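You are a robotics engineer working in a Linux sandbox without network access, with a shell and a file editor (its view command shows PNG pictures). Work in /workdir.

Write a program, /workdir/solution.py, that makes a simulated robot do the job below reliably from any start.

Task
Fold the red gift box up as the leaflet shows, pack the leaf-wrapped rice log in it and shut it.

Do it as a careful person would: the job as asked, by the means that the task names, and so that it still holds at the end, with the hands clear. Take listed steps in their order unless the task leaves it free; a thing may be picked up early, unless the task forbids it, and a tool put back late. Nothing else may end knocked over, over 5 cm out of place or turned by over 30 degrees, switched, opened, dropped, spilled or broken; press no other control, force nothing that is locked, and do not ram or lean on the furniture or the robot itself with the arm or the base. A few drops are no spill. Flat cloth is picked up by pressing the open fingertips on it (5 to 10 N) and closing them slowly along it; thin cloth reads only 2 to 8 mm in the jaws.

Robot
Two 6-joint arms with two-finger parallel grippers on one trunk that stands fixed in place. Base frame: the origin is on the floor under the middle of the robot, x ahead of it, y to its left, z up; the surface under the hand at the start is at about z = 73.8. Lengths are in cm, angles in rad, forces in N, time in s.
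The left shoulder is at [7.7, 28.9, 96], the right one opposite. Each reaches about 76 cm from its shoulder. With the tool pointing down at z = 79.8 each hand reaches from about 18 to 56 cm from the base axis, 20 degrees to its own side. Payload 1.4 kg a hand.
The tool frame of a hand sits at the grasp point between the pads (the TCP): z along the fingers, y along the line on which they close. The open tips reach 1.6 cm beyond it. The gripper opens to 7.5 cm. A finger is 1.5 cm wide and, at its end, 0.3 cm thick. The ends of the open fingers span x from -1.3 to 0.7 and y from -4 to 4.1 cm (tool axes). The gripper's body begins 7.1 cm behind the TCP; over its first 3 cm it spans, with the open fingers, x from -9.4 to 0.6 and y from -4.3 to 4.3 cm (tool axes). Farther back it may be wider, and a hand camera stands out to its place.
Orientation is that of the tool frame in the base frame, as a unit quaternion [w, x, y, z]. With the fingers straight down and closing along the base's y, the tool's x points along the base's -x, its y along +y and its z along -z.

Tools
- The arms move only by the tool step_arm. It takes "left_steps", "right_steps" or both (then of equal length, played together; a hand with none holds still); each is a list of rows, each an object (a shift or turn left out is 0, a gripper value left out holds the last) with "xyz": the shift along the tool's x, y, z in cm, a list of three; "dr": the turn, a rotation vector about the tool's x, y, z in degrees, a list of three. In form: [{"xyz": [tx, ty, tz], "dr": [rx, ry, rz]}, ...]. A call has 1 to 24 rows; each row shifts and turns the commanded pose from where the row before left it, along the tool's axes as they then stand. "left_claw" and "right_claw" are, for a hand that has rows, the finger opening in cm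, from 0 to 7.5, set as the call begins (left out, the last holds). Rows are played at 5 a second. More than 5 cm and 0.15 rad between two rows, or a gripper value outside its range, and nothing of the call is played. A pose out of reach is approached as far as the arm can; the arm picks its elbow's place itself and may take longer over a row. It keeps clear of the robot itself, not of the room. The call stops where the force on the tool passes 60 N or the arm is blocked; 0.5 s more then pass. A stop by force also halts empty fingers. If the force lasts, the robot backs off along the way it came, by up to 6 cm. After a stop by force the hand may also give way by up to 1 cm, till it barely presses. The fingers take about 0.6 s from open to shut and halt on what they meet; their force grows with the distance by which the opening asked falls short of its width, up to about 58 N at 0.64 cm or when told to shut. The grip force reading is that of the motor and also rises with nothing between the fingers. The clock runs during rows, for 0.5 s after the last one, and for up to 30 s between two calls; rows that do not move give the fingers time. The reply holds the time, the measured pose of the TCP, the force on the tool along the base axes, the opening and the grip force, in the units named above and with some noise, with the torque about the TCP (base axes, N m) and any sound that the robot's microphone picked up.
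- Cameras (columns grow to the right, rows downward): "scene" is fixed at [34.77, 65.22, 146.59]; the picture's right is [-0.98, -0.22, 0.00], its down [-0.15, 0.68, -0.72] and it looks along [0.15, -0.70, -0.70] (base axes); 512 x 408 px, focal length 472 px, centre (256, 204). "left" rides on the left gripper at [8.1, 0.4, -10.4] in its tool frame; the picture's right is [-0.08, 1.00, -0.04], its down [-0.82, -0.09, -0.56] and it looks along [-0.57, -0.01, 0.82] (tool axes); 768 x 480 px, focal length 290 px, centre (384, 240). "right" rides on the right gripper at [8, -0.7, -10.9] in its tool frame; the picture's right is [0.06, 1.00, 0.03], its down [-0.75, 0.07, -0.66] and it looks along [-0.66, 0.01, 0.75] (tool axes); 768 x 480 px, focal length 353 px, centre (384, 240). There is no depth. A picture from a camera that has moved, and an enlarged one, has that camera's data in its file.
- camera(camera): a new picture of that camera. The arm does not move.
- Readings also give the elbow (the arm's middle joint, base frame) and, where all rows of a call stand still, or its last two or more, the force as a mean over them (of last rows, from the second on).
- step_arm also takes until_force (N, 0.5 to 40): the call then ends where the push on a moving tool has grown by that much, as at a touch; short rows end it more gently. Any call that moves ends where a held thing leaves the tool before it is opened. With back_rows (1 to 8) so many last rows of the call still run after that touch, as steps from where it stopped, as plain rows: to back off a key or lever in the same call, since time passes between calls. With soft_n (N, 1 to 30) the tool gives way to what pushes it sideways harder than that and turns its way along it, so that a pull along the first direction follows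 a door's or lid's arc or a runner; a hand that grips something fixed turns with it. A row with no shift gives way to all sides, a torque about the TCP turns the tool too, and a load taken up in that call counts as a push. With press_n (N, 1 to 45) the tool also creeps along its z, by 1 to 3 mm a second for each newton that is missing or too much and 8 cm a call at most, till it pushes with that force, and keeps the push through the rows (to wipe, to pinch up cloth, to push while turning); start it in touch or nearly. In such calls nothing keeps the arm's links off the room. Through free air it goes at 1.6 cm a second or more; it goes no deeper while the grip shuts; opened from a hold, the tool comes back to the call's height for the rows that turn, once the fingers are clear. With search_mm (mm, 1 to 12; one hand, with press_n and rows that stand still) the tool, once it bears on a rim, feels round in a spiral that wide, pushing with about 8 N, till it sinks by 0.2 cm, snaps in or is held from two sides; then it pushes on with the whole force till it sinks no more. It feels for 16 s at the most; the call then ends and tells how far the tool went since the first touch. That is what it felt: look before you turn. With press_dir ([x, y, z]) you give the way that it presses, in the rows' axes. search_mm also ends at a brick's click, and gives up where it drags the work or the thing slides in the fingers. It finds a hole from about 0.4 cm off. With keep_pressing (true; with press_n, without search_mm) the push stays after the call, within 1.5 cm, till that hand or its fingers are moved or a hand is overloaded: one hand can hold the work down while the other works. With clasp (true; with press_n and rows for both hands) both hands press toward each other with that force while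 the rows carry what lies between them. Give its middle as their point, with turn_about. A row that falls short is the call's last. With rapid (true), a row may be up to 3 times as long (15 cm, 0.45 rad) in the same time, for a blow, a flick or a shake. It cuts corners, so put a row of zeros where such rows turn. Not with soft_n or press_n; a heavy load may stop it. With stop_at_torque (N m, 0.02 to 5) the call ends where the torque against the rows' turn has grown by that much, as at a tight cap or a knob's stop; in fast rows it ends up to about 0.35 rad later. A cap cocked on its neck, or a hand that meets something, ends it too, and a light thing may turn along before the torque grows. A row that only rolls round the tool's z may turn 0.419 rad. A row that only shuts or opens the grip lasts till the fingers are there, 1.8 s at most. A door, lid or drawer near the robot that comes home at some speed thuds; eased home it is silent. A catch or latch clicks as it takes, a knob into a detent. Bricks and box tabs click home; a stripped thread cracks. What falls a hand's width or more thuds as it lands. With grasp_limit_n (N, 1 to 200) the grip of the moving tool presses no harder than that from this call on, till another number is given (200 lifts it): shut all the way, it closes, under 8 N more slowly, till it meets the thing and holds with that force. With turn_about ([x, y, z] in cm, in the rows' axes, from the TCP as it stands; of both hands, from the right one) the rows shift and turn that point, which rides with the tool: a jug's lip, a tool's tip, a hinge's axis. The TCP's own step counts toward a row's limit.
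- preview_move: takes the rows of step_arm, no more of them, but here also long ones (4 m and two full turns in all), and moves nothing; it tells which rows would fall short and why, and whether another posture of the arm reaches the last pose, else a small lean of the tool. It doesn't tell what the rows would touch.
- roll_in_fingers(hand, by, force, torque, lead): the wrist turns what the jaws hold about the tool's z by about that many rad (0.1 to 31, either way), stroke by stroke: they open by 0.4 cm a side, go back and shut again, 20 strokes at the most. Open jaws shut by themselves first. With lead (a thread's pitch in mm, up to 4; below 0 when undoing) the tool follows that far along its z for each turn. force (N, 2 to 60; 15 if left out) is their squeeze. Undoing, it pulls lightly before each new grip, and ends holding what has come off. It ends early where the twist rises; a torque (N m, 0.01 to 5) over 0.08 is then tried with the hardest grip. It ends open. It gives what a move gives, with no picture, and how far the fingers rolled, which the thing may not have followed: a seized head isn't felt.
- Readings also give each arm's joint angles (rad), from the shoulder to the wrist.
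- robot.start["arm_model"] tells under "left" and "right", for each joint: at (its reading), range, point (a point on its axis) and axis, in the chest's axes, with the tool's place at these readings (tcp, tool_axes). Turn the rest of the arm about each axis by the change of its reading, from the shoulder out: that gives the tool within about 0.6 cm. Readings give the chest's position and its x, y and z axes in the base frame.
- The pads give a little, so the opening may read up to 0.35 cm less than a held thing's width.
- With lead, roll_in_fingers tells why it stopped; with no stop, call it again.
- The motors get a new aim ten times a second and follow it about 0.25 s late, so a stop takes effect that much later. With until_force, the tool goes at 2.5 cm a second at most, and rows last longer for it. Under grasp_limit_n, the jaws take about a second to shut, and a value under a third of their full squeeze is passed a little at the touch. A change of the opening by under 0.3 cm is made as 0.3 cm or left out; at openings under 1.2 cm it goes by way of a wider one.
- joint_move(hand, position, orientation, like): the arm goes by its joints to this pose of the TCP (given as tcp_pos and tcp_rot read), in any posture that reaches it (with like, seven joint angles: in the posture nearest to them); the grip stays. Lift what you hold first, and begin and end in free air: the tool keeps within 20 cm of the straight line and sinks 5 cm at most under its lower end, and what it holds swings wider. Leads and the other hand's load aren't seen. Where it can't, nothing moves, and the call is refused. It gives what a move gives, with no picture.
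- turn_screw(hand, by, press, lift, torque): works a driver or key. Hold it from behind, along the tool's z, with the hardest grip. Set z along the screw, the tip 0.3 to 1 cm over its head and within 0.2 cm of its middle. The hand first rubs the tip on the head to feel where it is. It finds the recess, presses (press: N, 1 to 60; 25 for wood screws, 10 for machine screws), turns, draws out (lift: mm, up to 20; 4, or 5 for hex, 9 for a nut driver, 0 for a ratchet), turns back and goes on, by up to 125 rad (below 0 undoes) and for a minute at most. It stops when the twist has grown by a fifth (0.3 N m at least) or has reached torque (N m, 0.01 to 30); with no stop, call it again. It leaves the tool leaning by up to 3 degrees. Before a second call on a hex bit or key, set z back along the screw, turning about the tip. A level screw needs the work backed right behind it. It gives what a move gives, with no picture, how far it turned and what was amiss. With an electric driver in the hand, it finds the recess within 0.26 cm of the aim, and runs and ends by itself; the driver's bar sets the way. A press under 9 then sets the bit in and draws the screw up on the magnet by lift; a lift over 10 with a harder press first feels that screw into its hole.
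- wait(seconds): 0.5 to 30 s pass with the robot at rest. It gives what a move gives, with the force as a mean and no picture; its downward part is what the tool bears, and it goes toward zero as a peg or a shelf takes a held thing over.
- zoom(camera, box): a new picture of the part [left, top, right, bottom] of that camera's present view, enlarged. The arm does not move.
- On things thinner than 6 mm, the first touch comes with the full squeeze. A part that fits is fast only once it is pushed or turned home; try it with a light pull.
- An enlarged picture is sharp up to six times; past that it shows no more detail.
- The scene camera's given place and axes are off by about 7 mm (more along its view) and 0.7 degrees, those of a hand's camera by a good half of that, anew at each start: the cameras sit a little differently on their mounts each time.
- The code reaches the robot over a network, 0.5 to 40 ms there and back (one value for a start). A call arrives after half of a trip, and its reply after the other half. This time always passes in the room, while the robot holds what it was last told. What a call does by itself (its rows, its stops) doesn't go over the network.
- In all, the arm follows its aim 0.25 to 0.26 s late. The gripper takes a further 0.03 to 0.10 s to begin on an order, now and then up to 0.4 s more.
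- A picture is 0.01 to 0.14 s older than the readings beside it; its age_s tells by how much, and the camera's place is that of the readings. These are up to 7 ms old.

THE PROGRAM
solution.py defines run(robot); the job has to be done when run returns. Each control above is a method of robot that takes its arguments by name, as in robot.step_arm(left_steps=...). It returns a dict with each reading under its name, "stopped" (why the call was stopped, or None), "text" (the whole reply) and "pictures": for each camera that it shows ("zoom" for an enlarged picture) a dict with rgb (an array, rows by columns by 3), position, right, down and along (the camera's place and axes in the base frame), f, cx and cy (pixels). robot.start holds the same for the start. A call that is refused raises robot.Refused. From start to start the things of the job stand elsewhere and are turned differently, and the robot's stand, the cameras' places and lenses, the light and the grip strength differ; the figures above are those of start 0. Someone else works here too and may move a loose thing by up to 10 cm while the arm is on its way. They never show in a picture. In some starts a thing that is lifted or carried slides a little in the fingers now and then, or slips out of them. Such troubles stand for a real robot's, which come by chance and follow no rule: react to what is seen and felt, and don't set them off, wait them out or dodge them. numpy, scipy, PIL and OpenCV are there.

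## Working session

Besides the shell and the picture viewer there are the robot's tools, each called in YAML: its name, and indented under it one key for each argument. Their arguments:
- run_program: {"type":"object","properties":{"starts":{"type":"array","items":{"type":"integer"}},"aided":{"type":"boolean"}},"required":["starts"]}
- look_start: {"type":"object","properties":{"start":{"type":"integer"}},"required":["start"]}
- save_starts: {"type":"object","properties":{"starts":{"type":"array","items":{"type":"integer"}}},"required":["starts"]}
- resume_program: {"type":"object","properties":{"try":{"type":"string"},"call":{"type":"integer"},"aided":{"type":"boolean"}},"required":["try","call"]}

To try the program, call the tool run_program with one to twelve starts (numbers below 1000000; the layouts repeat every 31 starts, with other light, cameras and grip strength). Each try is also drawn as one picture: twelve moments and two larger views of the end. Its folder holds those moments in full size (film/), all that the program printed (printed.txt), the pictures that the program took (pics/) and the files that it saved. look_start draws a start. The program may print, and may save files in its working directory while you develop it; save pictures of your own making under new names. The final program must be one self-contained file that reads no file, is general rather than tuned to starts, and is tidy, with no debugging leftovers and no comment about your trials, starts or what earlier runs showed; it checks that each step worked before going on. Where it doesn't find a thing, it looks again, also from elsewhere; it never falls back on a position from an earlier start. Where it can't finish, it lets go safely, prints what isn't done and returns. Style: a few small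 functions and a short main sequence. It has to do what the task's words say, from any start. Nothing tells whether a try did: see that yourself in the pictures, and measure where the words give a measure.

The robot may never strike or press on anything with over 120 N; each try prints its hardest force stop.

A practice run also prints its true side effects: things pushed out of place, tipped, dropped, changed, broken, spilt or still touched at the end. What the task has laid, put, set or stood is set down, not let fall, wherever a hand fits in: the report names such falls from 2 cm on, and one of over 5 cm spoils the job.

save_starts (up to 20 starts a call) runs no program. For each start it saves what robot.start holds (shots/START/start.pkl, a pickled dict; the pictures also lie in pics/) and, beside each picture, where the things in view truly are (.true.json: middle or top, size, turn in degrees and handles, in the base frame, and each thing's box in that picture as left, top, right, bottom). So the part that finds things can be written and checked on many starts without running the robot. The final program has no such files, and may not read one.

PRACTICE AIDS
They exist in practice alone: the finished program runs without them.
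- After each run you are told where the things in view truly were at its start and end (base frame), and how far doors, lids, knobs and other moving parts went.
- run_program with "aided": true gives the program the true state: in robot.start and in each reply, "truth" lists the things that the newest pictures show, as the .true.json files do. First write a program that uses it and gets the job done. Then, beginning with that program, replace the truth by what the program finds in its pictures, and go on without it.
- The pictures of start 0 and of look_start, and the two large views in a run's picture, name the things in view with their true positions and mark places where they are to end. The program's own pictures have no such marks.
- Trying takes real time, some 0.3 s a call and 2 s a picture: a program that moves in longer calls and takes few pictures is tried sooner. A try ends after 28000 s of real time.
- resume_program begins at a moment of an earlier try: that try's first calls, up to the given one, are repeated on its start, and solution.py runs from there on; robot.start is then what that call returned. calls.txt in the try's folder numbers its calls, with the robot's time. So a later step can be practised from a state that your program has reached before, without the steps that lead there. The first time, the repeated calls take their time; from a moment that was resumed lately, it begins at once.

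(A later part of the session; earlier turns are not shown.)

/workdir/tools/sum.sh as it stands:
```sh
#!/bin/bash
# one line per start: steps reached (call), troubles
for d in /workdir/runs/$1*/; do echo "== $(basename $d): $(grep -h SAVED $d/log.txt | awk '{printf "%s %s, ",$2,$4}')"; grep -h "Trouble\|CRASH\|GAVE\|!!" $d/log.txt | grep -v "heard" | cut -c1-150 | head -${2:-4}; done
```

```bash
cd /workdir && tools/sum.sh 108
```

```text
== 108_start20: set_up 73, lay_ready 177, raise_front 250, raise_back 328, face_front 350, lift_sides 402, fold_ears 442, roll_left 536, roll_right 620, pack 672, fold_flaps 740, shut 780, 
   pry front 15 143 |6.60 -1.01 t-1.5 F6 g2 |4.42 -0.68 t57.7 F12 g6 |3.98 0.43 t34.5 F6 g3    !! 198  left hand oor: row 1 (row 1: the arm can't take
   pry front 69 143 |3.41 -2.21 t-2.4 F6 g3 |1.37 -2.05 t56.3 F9 g2    !! 225 stopped in row 4 (left hand): the held thing left the tool; the commande
== 108_start26: set_up 74, lay_ready 148, raise_front 218, raise_back 296, face_front 307, lift_sides 398, fold_ears 438, roll_left 534, roll_right 618, pack 658, fold_flaps 726, shut 766, 
== 108_start28: set_up 74, lay_ready 139, raise_front 195, raise_back 273, face_front 284, lift_sides 349, fold_ears 389, roll_left 483, roll_right 568, pack 608, fold_flaps 676, shut 716, 
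== 108_start29: set_up 89, lay_ready 153, raise_front 223, raise_back 301, face_front 312, lift_sides 377, fold_ears 417, roll_left 514, roll_right 598, pack 641, fold_flaps 709, shut 749, 
   !! 477 stopped in row 1 (left hand): the held thing left the tool; the commanded pose is now the  stopped in row 1 (left hand): the held thing left
== 108_start30: set_up 59, lay_ready 114, raise_front 170, raise_back 248, face_front 259, lift_sides 298, fold_ears 338, roll_left 436, roll_right 518, pack 558, fold_flaps 626, shut 666, 
   !! 399 stopped in row 1 (left hand): the held thing left the tool; the commanded pose is now the  stopped in row 1 (left hand): the held thing left
== 108_start39: set_up 59, lay_ready 134, raise_front 249, raise_back 390, face_front 412, lift_sides 516, fold_ears 573, roll_left 669, roll_right 760, pack 824, fold_flaps 892, shut 932, 
   pry front 10 143 |5.27 -0.16 t-1.0 F7 g4 |5.24 -0.27 t57.7 F12 g3    !! 210 stopped in row 5 (left hand): the held thing left the tool; the command
   !! 545  left hand oor: row 1 (row 1: the arm would meet the robot's body; short by 0.9 cm and 0.017 rad)
   !! 723  left hand oor: row 1 (row 1: the arm can't take that pose from this posture; short by 0.0 cm and 0.07 rad)
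   !! 783 stopped in row 6 (right hand): the held thing left the tool; the commanded pose is now the stopped in row 6 (right hand): the held thing lef
== 108_start7: set_up 94, lay_ready 205, raise_front 274, raise_back 404, face_front 426, lift_sides 517, fold_ears 557, roll_left 651, roll_right 741, pack 781, fold_flaps 878, shut 918, 
   !! 53 stopped in row 14 (right hand): the held thing left the tool; the commanded pose is now th stopped in row 14 (right hand): the held thing lef
   !! 701 stopped in row 1 (right hand): the held thing left the tool; the commanded pose is now the stopped in row 1 (right hand): the held thing lef
== 108_start9: set_up 74, lay_ready 187, raise_front 257, raise_back 347, face_front 358, lift_sides 423, fold_ears 463, roll_left 561, roll_right 657, pack 724, fold_flaps 792, shut 832, 
   !! 683 stopped in row 15 (right hand): the held thing left the tool; the commanded pose is now th stopped in row 15 (right hand): the held thing le
```

```bash
cd /workdir && grep -n "log\|grip\|slid" runs/108_start28/log.txt | cut -c1-220 | head -60; ls runs/108_start28; wc -l dev/*.py
```

```text
3:log miss [ 24.51 -13.75   0.62] log [39.6, -4.3, 75.4] t0
4:   log [ 0.07 -0.28 -0.  ]
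5:#53 slid 0 5.1 tip [ 63.43 -16.72   0.82] aim [ 64.76 -17.68   0.95] F [-5. -0.  1.] box [48.3, 23.0, 73.4] 72 t0 
6:log miss [ 0.29 -1.01 -0.45] log [63.8, -16.9, 75.4] t0
7:   log [-0.29 -0.55  0.01]
8:#68 slid 0 5.1 tip [ 64.37 -16.43   1.18] aim [ 64.33 -16.2    1.15] F [-1. -1. -0.] box [48.3, 23.0, 73.4] 72 t0 
9:log miss [-0.04 -0.73 -0.01] log [64.2, -17.1, 75.4] t0
120:   log [-1.01 -0.74 -0.02]
121:gripped 4.43/3.4
122:#593 carried 3.92/2.8 log [63.1, -17.4, 77.4] t2 tip [ 63.24 -17.54   4.63] aim [ 64.53 -16.96   6.92] F [-11.  -1.  -2.] box [41.5, 2.8, 73.3] 0 t0 
123:#597 carried 3.96/6.1 log [41.6, 2.4, 83.0] t2 tip [41.69  3.17 10.51] aim [42.35  4.08 11.67] F [-2. -2. -3.] box [41.5, 2.8, 73.3] 0 t0 
124:#600 carried 3.96/6.1 log [42.7, 3.6, 75.6] t0 tip [42.7   4.49  2.81] aim [42.06  3.58  0.91] F [ 2. -0.  5.] box [42.8, 4.1, 73.3] 1 t0 
calls.txt
face_front.pkl
film
film.png
fold_ears.pkl
fold_flaps.pkl
lay_ready.pkl
lift_sides.pkl
log.txt
pack.pkl
pics
printed.txt
raise_back.pkl
raise_front.pkl
roll_left.pkl
roll_right.pkl
set_up.pkl
shut.pkl
solution.py
sv139.pkl
sv153.pkl
sv167.pkl
sv180.pkl
sv195.pkl
sv208.pkl
sv221.pkl
sv237.pkl
sv273.pkl
sv284.pkl
sv297.pkl
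sv310.pkl
sv323.pkl
sv336.pkl
sv349.pkl
sv369.pkl
sv389.pkl
sv405.pkl
sv417.pkl
sv427.pkl
sv474.pkl
sv483.pkl
sv494.pkl
sv501.pkl
sv511.pkl
sv558.pkl
sv568.pkl
sv579.pkl
sv607.pkl
sv626.pkl
sv651.pkl
sv676.pkl
sv681.pkl
sv716.pkl
   294 dev/a_core.py
  1788 dev/all.py
   220 dev/b_flat.py
   218 dev/c_box.py
    70 dev/d_things.py
   119 dev/dbg.py
   255 dev/e_moves.py
   272 dev/f_fold.py
    94 dev/g_lid.py
   246 dev/h_steps.py
  3576 total
```

```bash
cd /workdir; cat dev/head.txt dev/main.txt tools/final.py; cat dev/a_core.py
```

```text
"""Fold the gift box from its flat blank, pack the rice log in it and shut it.

The flat blank serves as a target to calibrate both hands. After each fold a hinged model of the box is
fitted to the pictures, and the fold is repeated until it holds. Lengths are in cm, with z = 0 on the
table top. A place is (x, y, heading in rad); bends and leans are in degrees.
"""

def run(robot):
    rig = Rig(robot)
    for number, step in enumerate(STEPS):
        if not carry_out(rig, step):
            print("Not done:", ", ".join(left.__name__.replace("_", " ") for left in STEPS[number:]))
            return
    print("The box is folded, packed and shut.")
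"""build the tidy solution.py from dev/ (debug statements stripped): python3 tools/final.py [out]"""
import glob,re,sys
out=[]
for f in sorted(glob.glob('/workdir/dev/[a-z]_*.py')):
    for l in open(f).read().rstrip('\n').split('\n'):
        if re.match(r"\s*(say\(|shot\(|own\(|def tell|rig\.pred=|print\('|for arm in rig.arms: arm.sightings=|if [^:]*: (print|shot)\()",l): continue
        out.append(re.sub(r"; (say|shot|own|tell|where|print)\(.*$","",l))
    out.append('')
text=open('/workdir/dev/head.txt').read()+'\n'.join(out)+'\n'+open('/workdir/dev/main.txt').read()
open(sys.argv[1] if len(sys.argv)>1 else '/workdir/solution.py','w').write(text)
compile(text,'solution','exec')
for i,l in enumerate(text.split('\n')):
    if re.search(r"\b(say|shot|own|tell|log_truth|pl)\(|print\(|'.*'",l) and '"""' not in l or ';' in l and '"""' not in l or len(l)>132: print(i+1,len(l),l[:150])
import contextlib
import functools
import itertools
import re

import cv2
import numpy as np
from scipy.optimize import least_squares, minimize
from scipy.spatial.distance import cdist
from scipy.spatial.transform import Rotation

TABLE_GUESS = 73.8
UP = np.array([0.0, 0.0, 1.0])
TIP = np.array([0.0, 0.0, 1.6])
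JOINTS = [0, 1, 3, 4, 5, 6]
SAG = np.radians([0, 0.08, 0.06, 0.6, 0.7, 0.3])
STIFFNESS = np.array([80, 80, 80, 10, 10, 10])
FRICTION_LAG = np.array([6, 8, 10, 10, 6, 7]) / 1000


class Trouble(Exception):
    """A step did not work."""


# ---------------------------------------------------------------- geometry

def vec(*parts):
    return np.array(parts, float)


def unit(v):
    v = np.asarray(v, float)
    return v / (np.linalg.norm(v, axis=-1, keepdims=True) + 1e-12)


def rot(v):
    return cv2.Rodrigues(np.asarray(v, float))[0]


def rotvec(R):
    return Rotation.from_matrix(R).as_rotvec()


def heading(deg):
    return vec(np.cos(np.radians(deg)), np.sin(np.radians(deg)), 0)


def bearing(v):
    return np.degrees(np.arctan2(v[1], v[0]))


def attitude(camera, lean=0.0, toward=0.0, slant=0.0):
    """Tool axes: fingers down with the camera side at heading `camera`, the wrist swung to that side
    by `slant`, and then all swung by `lean` so that the fingers point toward heading `toward` (degrees)."""
    x = heading(camera)
    return (rot(np.cross(-UP, heading(toward)) * np.radians(lean)) @ rot(np.cross(UP, x) * np.radians(slant))
            @ np.c_[x, np.cross(-UP, x), -UP])


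class View:
    """A picture with the place and axes of its camera."""

    def __init__(self, picture):
        self.rgb = picture["rgb"]
        self.smooth = cv2.GaussianBlur(self.rgb.astype(np.float32), (0, 0), 0.7)
        self.f = picture["f"]
        self.centre = vec(picture["cx"], picture["cy"]) - 0.5
        self.p = np.array(picture["position"], float)
        self.R = Rotation.from_matrix(np.c_[picture["right"], picture["down"], picture["along"]]).as_matrix()

    def project(self, points, pose=None):
        p, R = pose or (self.p, self.R)
        d = (points - p) @ R
        return self.centre + self.f * d[..., :2] / np.maximum(d[..., 2:], 0.5)

    def ray(self, pixel):
        d = (np.asarray(pixel, float) - self.centre) / self.f
        return np.concatenate([d, np.ones(d.shape[:-1] + (1,))], -1) @ self.R.T

    def colours(self, pixels):
        """The colours at a grid of pixels; not a number outside the picture."""
        if not len(pixels):
            return np.zeros(pixels.shape[:2] + (3,))
        return cv2.remap(self.smooth, np.float32(pixels), None, cv2.INTER_LINEAR, borderValue=(np.nan,) * 3)


# -------------------------------------------------------------------- arms

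class Arm:
    """One arm. `chain` is what the motors read; `tip` is where the fingertips
    truly are, in a frame that has the table top at z = 0."""

    def __init__(self, start, name):
        model, chest = start["arm_model"][name], np.array(start["chest position"])
        self.name, self.side = name, 1 if name == "left" else -1
        self.zero = np.array(model["at"])[JOINTS]
        self.limits = np.array(model["range"])[JOINTS]
        self.points = np.array(model["point"])[JOINTS] + chest
        self.axes = unit(np.array(model["axis"])[JOINTS])
        self.tool = np.array(model["tcp"]) + chest, Rotation.from_matrix(np.array(model["tool_axes"]).T).as_matrix()
        eye = View(start["pictures"][name])
        self.mount = self.tool[1].T @ (eye.p - self.tool[0]), self.tool[1].T @ eye.R
        self.errors = np.zeros(15)
        self.sightings = []
        self.q = self.aim = self.zero

    def chain(self, q):
        R, t, points, axes = np.eye(3), np.zeros(3), [], []
        for axis, point, turn in zip(self.axes, self.points, q - self.zero):
            points.append(R @ point + t)
            axes.append(R @ axis)
            R = R @ rot(axis * turn)
            t = points[-1] - R @ point
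        return R @ self.tool[0] + t, R @ self.tool[1], np.array(points), np.array(axes)

    def inverse(self, p, R, q, limits=None, point=0 * TIP, turn_weight=20):
        """The joint angles that come nearest to a pose of a point of the tool, and by how much they miss it (cm, rad)."""
        weight, (low, high) = np.repeat([1, turn_weight], 3), (self.limits if limits is None else limits).T
        for _ in range(40):
            at, axes_now, points, axes = self.chain(q)
            at = at + axes_now @ point
            miss = np.r_[p - at, cv2.Rodrigues(R @ axes_now.T)[0].ravel()]
            J = np.c_[np.cross(axes, at - points), axes].T * weight[:, None]
            stuck = step = np.zeros(6)
            for _ in range(2):
                free = np.linalg.solve(J.T @ J + np.diag(1 + stuck), J.T @ (miss * weight) + stuck * step)
                free /= max(1, abs(free).max() / 0.4)
                step = np.clip(free, low - q, high - q)
                stuck = 1e6 * (step != free)
            q = q + step
            if abs(step).max() < 1e-4:
                break
        return q, np.linalg.norm(miss.reshape(2, 3), axis=1)

    def sag(self, q):
        p, R, points, axes = self.chain(q)
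        places = np.array([points[0], points[1:3].mean(0), points[2:4].mean(0), 0.2 * points[3] + 0.8 * points[4],
                           points[5] - 3.5 * R[:, 2], p + R @ [-4, 0, -9]])
        weights = vec(0, 14.4, 9.6, 4.6, 3.9, 6.9)
        levers = np.array([weights[j:] @ (places[j:] - points[j]) for j in range(6)]) / 100
        return SAG * (axes * np.cross(levers, -UP)).sum(1)

    def tip(self, q=None, errors=None, sag=None):
        q = self.q if q is None else q
        errors = self.errors if errors is None else errors
        p, R = self.chain(q + errors[:6] + (self.sag(q) if sag is None else sag))[:2]
        return p + errors[6:9] - TABLE_GUESS * UP + R @ TIP, R

    def eye_in_tool(self, errors):
        return self.mount[0] + errors[9:12] - TIP, rot(errors[12:]) @ self.mount[1]

    def eye(self, q, errors=None, sag=None):
        errors = self.errors if errors is None else errors
        (p, R), (at, axes) = self.tip(q, errors, sag), self.eye_in_tool(errors)
        return p + R @ at, R @ axes

    def reach(self, p, R, seed, margin=0.0, give=0.2):
        """Motor angles that put the fingertips at a point, turned by at most `give` from the given axes, or None."""
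        limits, offsets = self.limits + [margin, -margin], self.errors[:6] + self.sag(seed)
        limits[2, 0], q = 0.7, seed + offsets
        for turn_weight in (20, 2) if give else (20,):
            q, miss = self.inverse(p + TABLE_GUESS * UP - self.errors[6:9], R, q, limits + offsets[:, None], TIP, turn_weight)
            if miss[0] < 0.05 + give / turn_weight and miss[1] < 0.003 + give:
                return np.clip(q - self.errors[:6] - self.sag(q - self.errors[:6]), *self.limits.T)
        return None

    def swing(self, start, end):
        """Motor angles along the straight way of the joints."""
        count = 1
        while True:
            track = np.linspace(start, end, count + 1)
            poses = [self.chain(step)[:2] for step in track]
            size = max(max(np.linalg.norm(a[0] - b[0]) / 4.0, np.linalg.norm(rotvec(a[1].T @ b[1])) / 0.14)
                       for a, b in zip(poses, poses[1:]))
            if size <= 1:
                return list(track[1:])
            count = int(count * size) + 1

    def bulk(self, q):
        """Balls (centre and radius) that enclose the hand and the forearm."""
        p, R, points, _ = self.chain(q + self.errors[:6])
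        half = self.opening / 2
        hand = np.array([(x, side * (half + y), z, r) for side in (1, -1) for x, y, z, r in (
            (0, 0, 0.8, 0.9), (-1, 0, -1.4, 1.7), (-2.3, 0.3, -4.2, 2.6))]
            + [(-4.4, 0, -9, 5.6), (-4.4, 0, -15, 5), (8.5, 0, -11, 3.3), (3, 0, -13, 2.5)])
        balls = np.r_[np.c_[p + hand[:, :3] @ R.T, hand[:, 3]], np.c_[np.r_[np.linspace(*points[2:4], 5), points[4:5]], [5] * 6]]
        return balls + np.r_[self.errors[6:9] - TABLE_GUESS * UP, 0]

    def pressing(self, p, R, force, point=None):
        """The pose to aim at so that the soft arm, held back at (p, R), pushes with a force at a point."""
        q = self.reach(p, R, self.aim)
        if q is None:
            return p, R
        tcp, axes_now, points, axes = self.chain(q)
        levers = tcp + axes_now @ TIP + (0 if point is None else point - p) - points
        return self.tip(q + (axes * np.cross(levers / 100, force)).sum(1) / STIFFNESS)


class Rig:
    """Both arms, the cameras, and what is known of the work."""
    holder = box = goal = edge = centre = log_spot = None

    def __init__(self, robot):
        self.robot = robot
        self.arms = self.left, self.right = [Arm(robot.start, name) for name in ("left", "right")]
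        self.scene = View(robot.start["pictures"]["scene"])
        self.scene.p = self.scene.p - TABLE_GUESS * UP
        self.things = {}
        self.note(robot.start)

    def note(self, reply):
        self.reply = reply
        for arm in self.arms:
            w, x, y, z = reply[arm.name + "_tcp_rot"]
            arm.q = arm.inverse(np.array(reply[arm.name + "_tcp_pos"]), Rotation.from_quat([x, y, z, w]).as_matrix(),
                                np.array(reply[arm.name + "_joint angles"])[JOINTS])[0]
            arm.force = np.array(reply[arm.name + "_contact_force"])
            arm.opening, arm.squeeze = reply[arm.name + "_grip_width"], reply[arm.name + "_grip_force"]

    def play(self, tracks, claws=None, **options):
        """Run each arm through its list of motor angles, one row each."""
        count = max(len(track) for track in tracks.values())
        for first in range(0, count, 24):
            call = dict(options)
            for arm, track in tracks.items():
                rows = call[arm.name + "_steps"] = []
                for i in range(first, min(first + 24, count)):
                    p, R = arm.chain(arm.aim)[:2]
                    arm.aim = track[min(i, len(track) - 1)]
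                    to, axes = arm.chain(arm.aim)[:2]
                    rows.append({"xyz": (R.T @ (to - p)).tolist(), "dr": np.degrees(rotvec(R.T @ axes)).tolist()})
                if (claws or {}).get(arm) is not None:
                    call[arm.name + "_claw"] = float(claws[arm])
            self.note(self.robot.step_arm(**call))
            why = self.reply["stopped"] or ""
            if why or "out of reach" in self.reply["text"]:
                for arm in self.arms:
                    self.anchor(arm, arm.q if arm in tracks else arm.aim)
                slip = re.search(r"row (\d+).*left the tool", why)
                rest = slip and {arm: track[first + int(slip[1]) - 1:] or track[-1:] for arm, track in tracks.items()}
                return slip and self.play({arm: arm.swing(arm.aim, t[0]) + t[1:] for arm, t in rest.items()}, claws, **options)
        return True

    def anchor(self, arm, q):
        """Rows are relative and may be cut short: give the arm a known aim again."""
        arm.aim = np.clip(q, *(arm.limits + [0.01, -0.01]).T)
        p, R = arm.chain(arm.aim)[:2]
        try:
            self.note(self.robot.joint_move(hand=arm.name, position=p.tolist(), like=np.insert(arm.aim, 2, 0).tolist(),
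                                            orientation=np.roll(Rotation.from_matrix(R).as_quat(), 1).tolist()))
        except self.robot.Refused as refusal:
            print(f"The {arm.name} arm's aim stays uncertain: {refusal}")

    def track(self, arm, poses, pace=2.5):
        """Motor angles along straight lines through fingertip poses, each joint leading by what friction holds it back."""
        q, track = arm.q, [arm.aim]
        p, R = arm.tip(arm.aim)
        for to, axes in poses:
            axes = R if axes is None else axes
            turn = rotvec(axes @ R.T)
            count = int(max(np.linalg.norm(to - p) / pace, np.linalg.norm(turn) / 0.13)) + 1
            for share in np.arange(1, count + 1) / count:
                before, q = q, arm.reach(p + (to - p) * share, rot(turn * share) @ R, q)
                if q is None:
                    raise Trouble(f"the {arm.name} hand cannot reach {np.round(to, 1)}")
                track += arm.swing(track[-1], np.clip(q + FRICTION_LAG * np.tanh((q - before) / 0.005), *arm.limits.T))
            p, R = to, axes
        return track[1:]

    def move(self, arm, poses, pace=2.5, claw=None, rest=0, **options):
        track = self.track(arm, poses, pace)
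        return self.play({arm: track + track[-1:] * rest}, {arm: claw}, **options)

    def grip(self, arm, claw, rows=1, **options):
        return self.play({arm: [arm.aim] * rows}, {arm: claw}, **options)

    def look(self, arm):
        view = View(self.robot.camera(camera=arm.name)["pictures"][arm.name])
        R = view.R @ arm.mount[1].T
        view.q = arm.inverse(view.p - R @ arm.mount[0], R, arm.q)[0]
        view.p, view.R = arm.eye(view.q)
        return view

    def overview(self, points=None):
        """The scene camera's picture, enlarged round the given points."""
        if points is None:
            view = View(self.robot.camera(camera="scene")["pictures"]["scene"])
        else:
            pixels, size = self.scene.project(points), self.scene.rgb.shape[1::-1]
            box = np.r_[np.clip(pixels.min(0) - 8, 0, np.subtract(size, 40)), np.clip(pixels.max(0) + 8, 40, size)]
            view = View(self.robot.zoom(camera="scene", box=[int(b) for b in box])["pictures"]["zoom"])
        view.p, view.R = self.scene.p, self.scene.R
        return view
```

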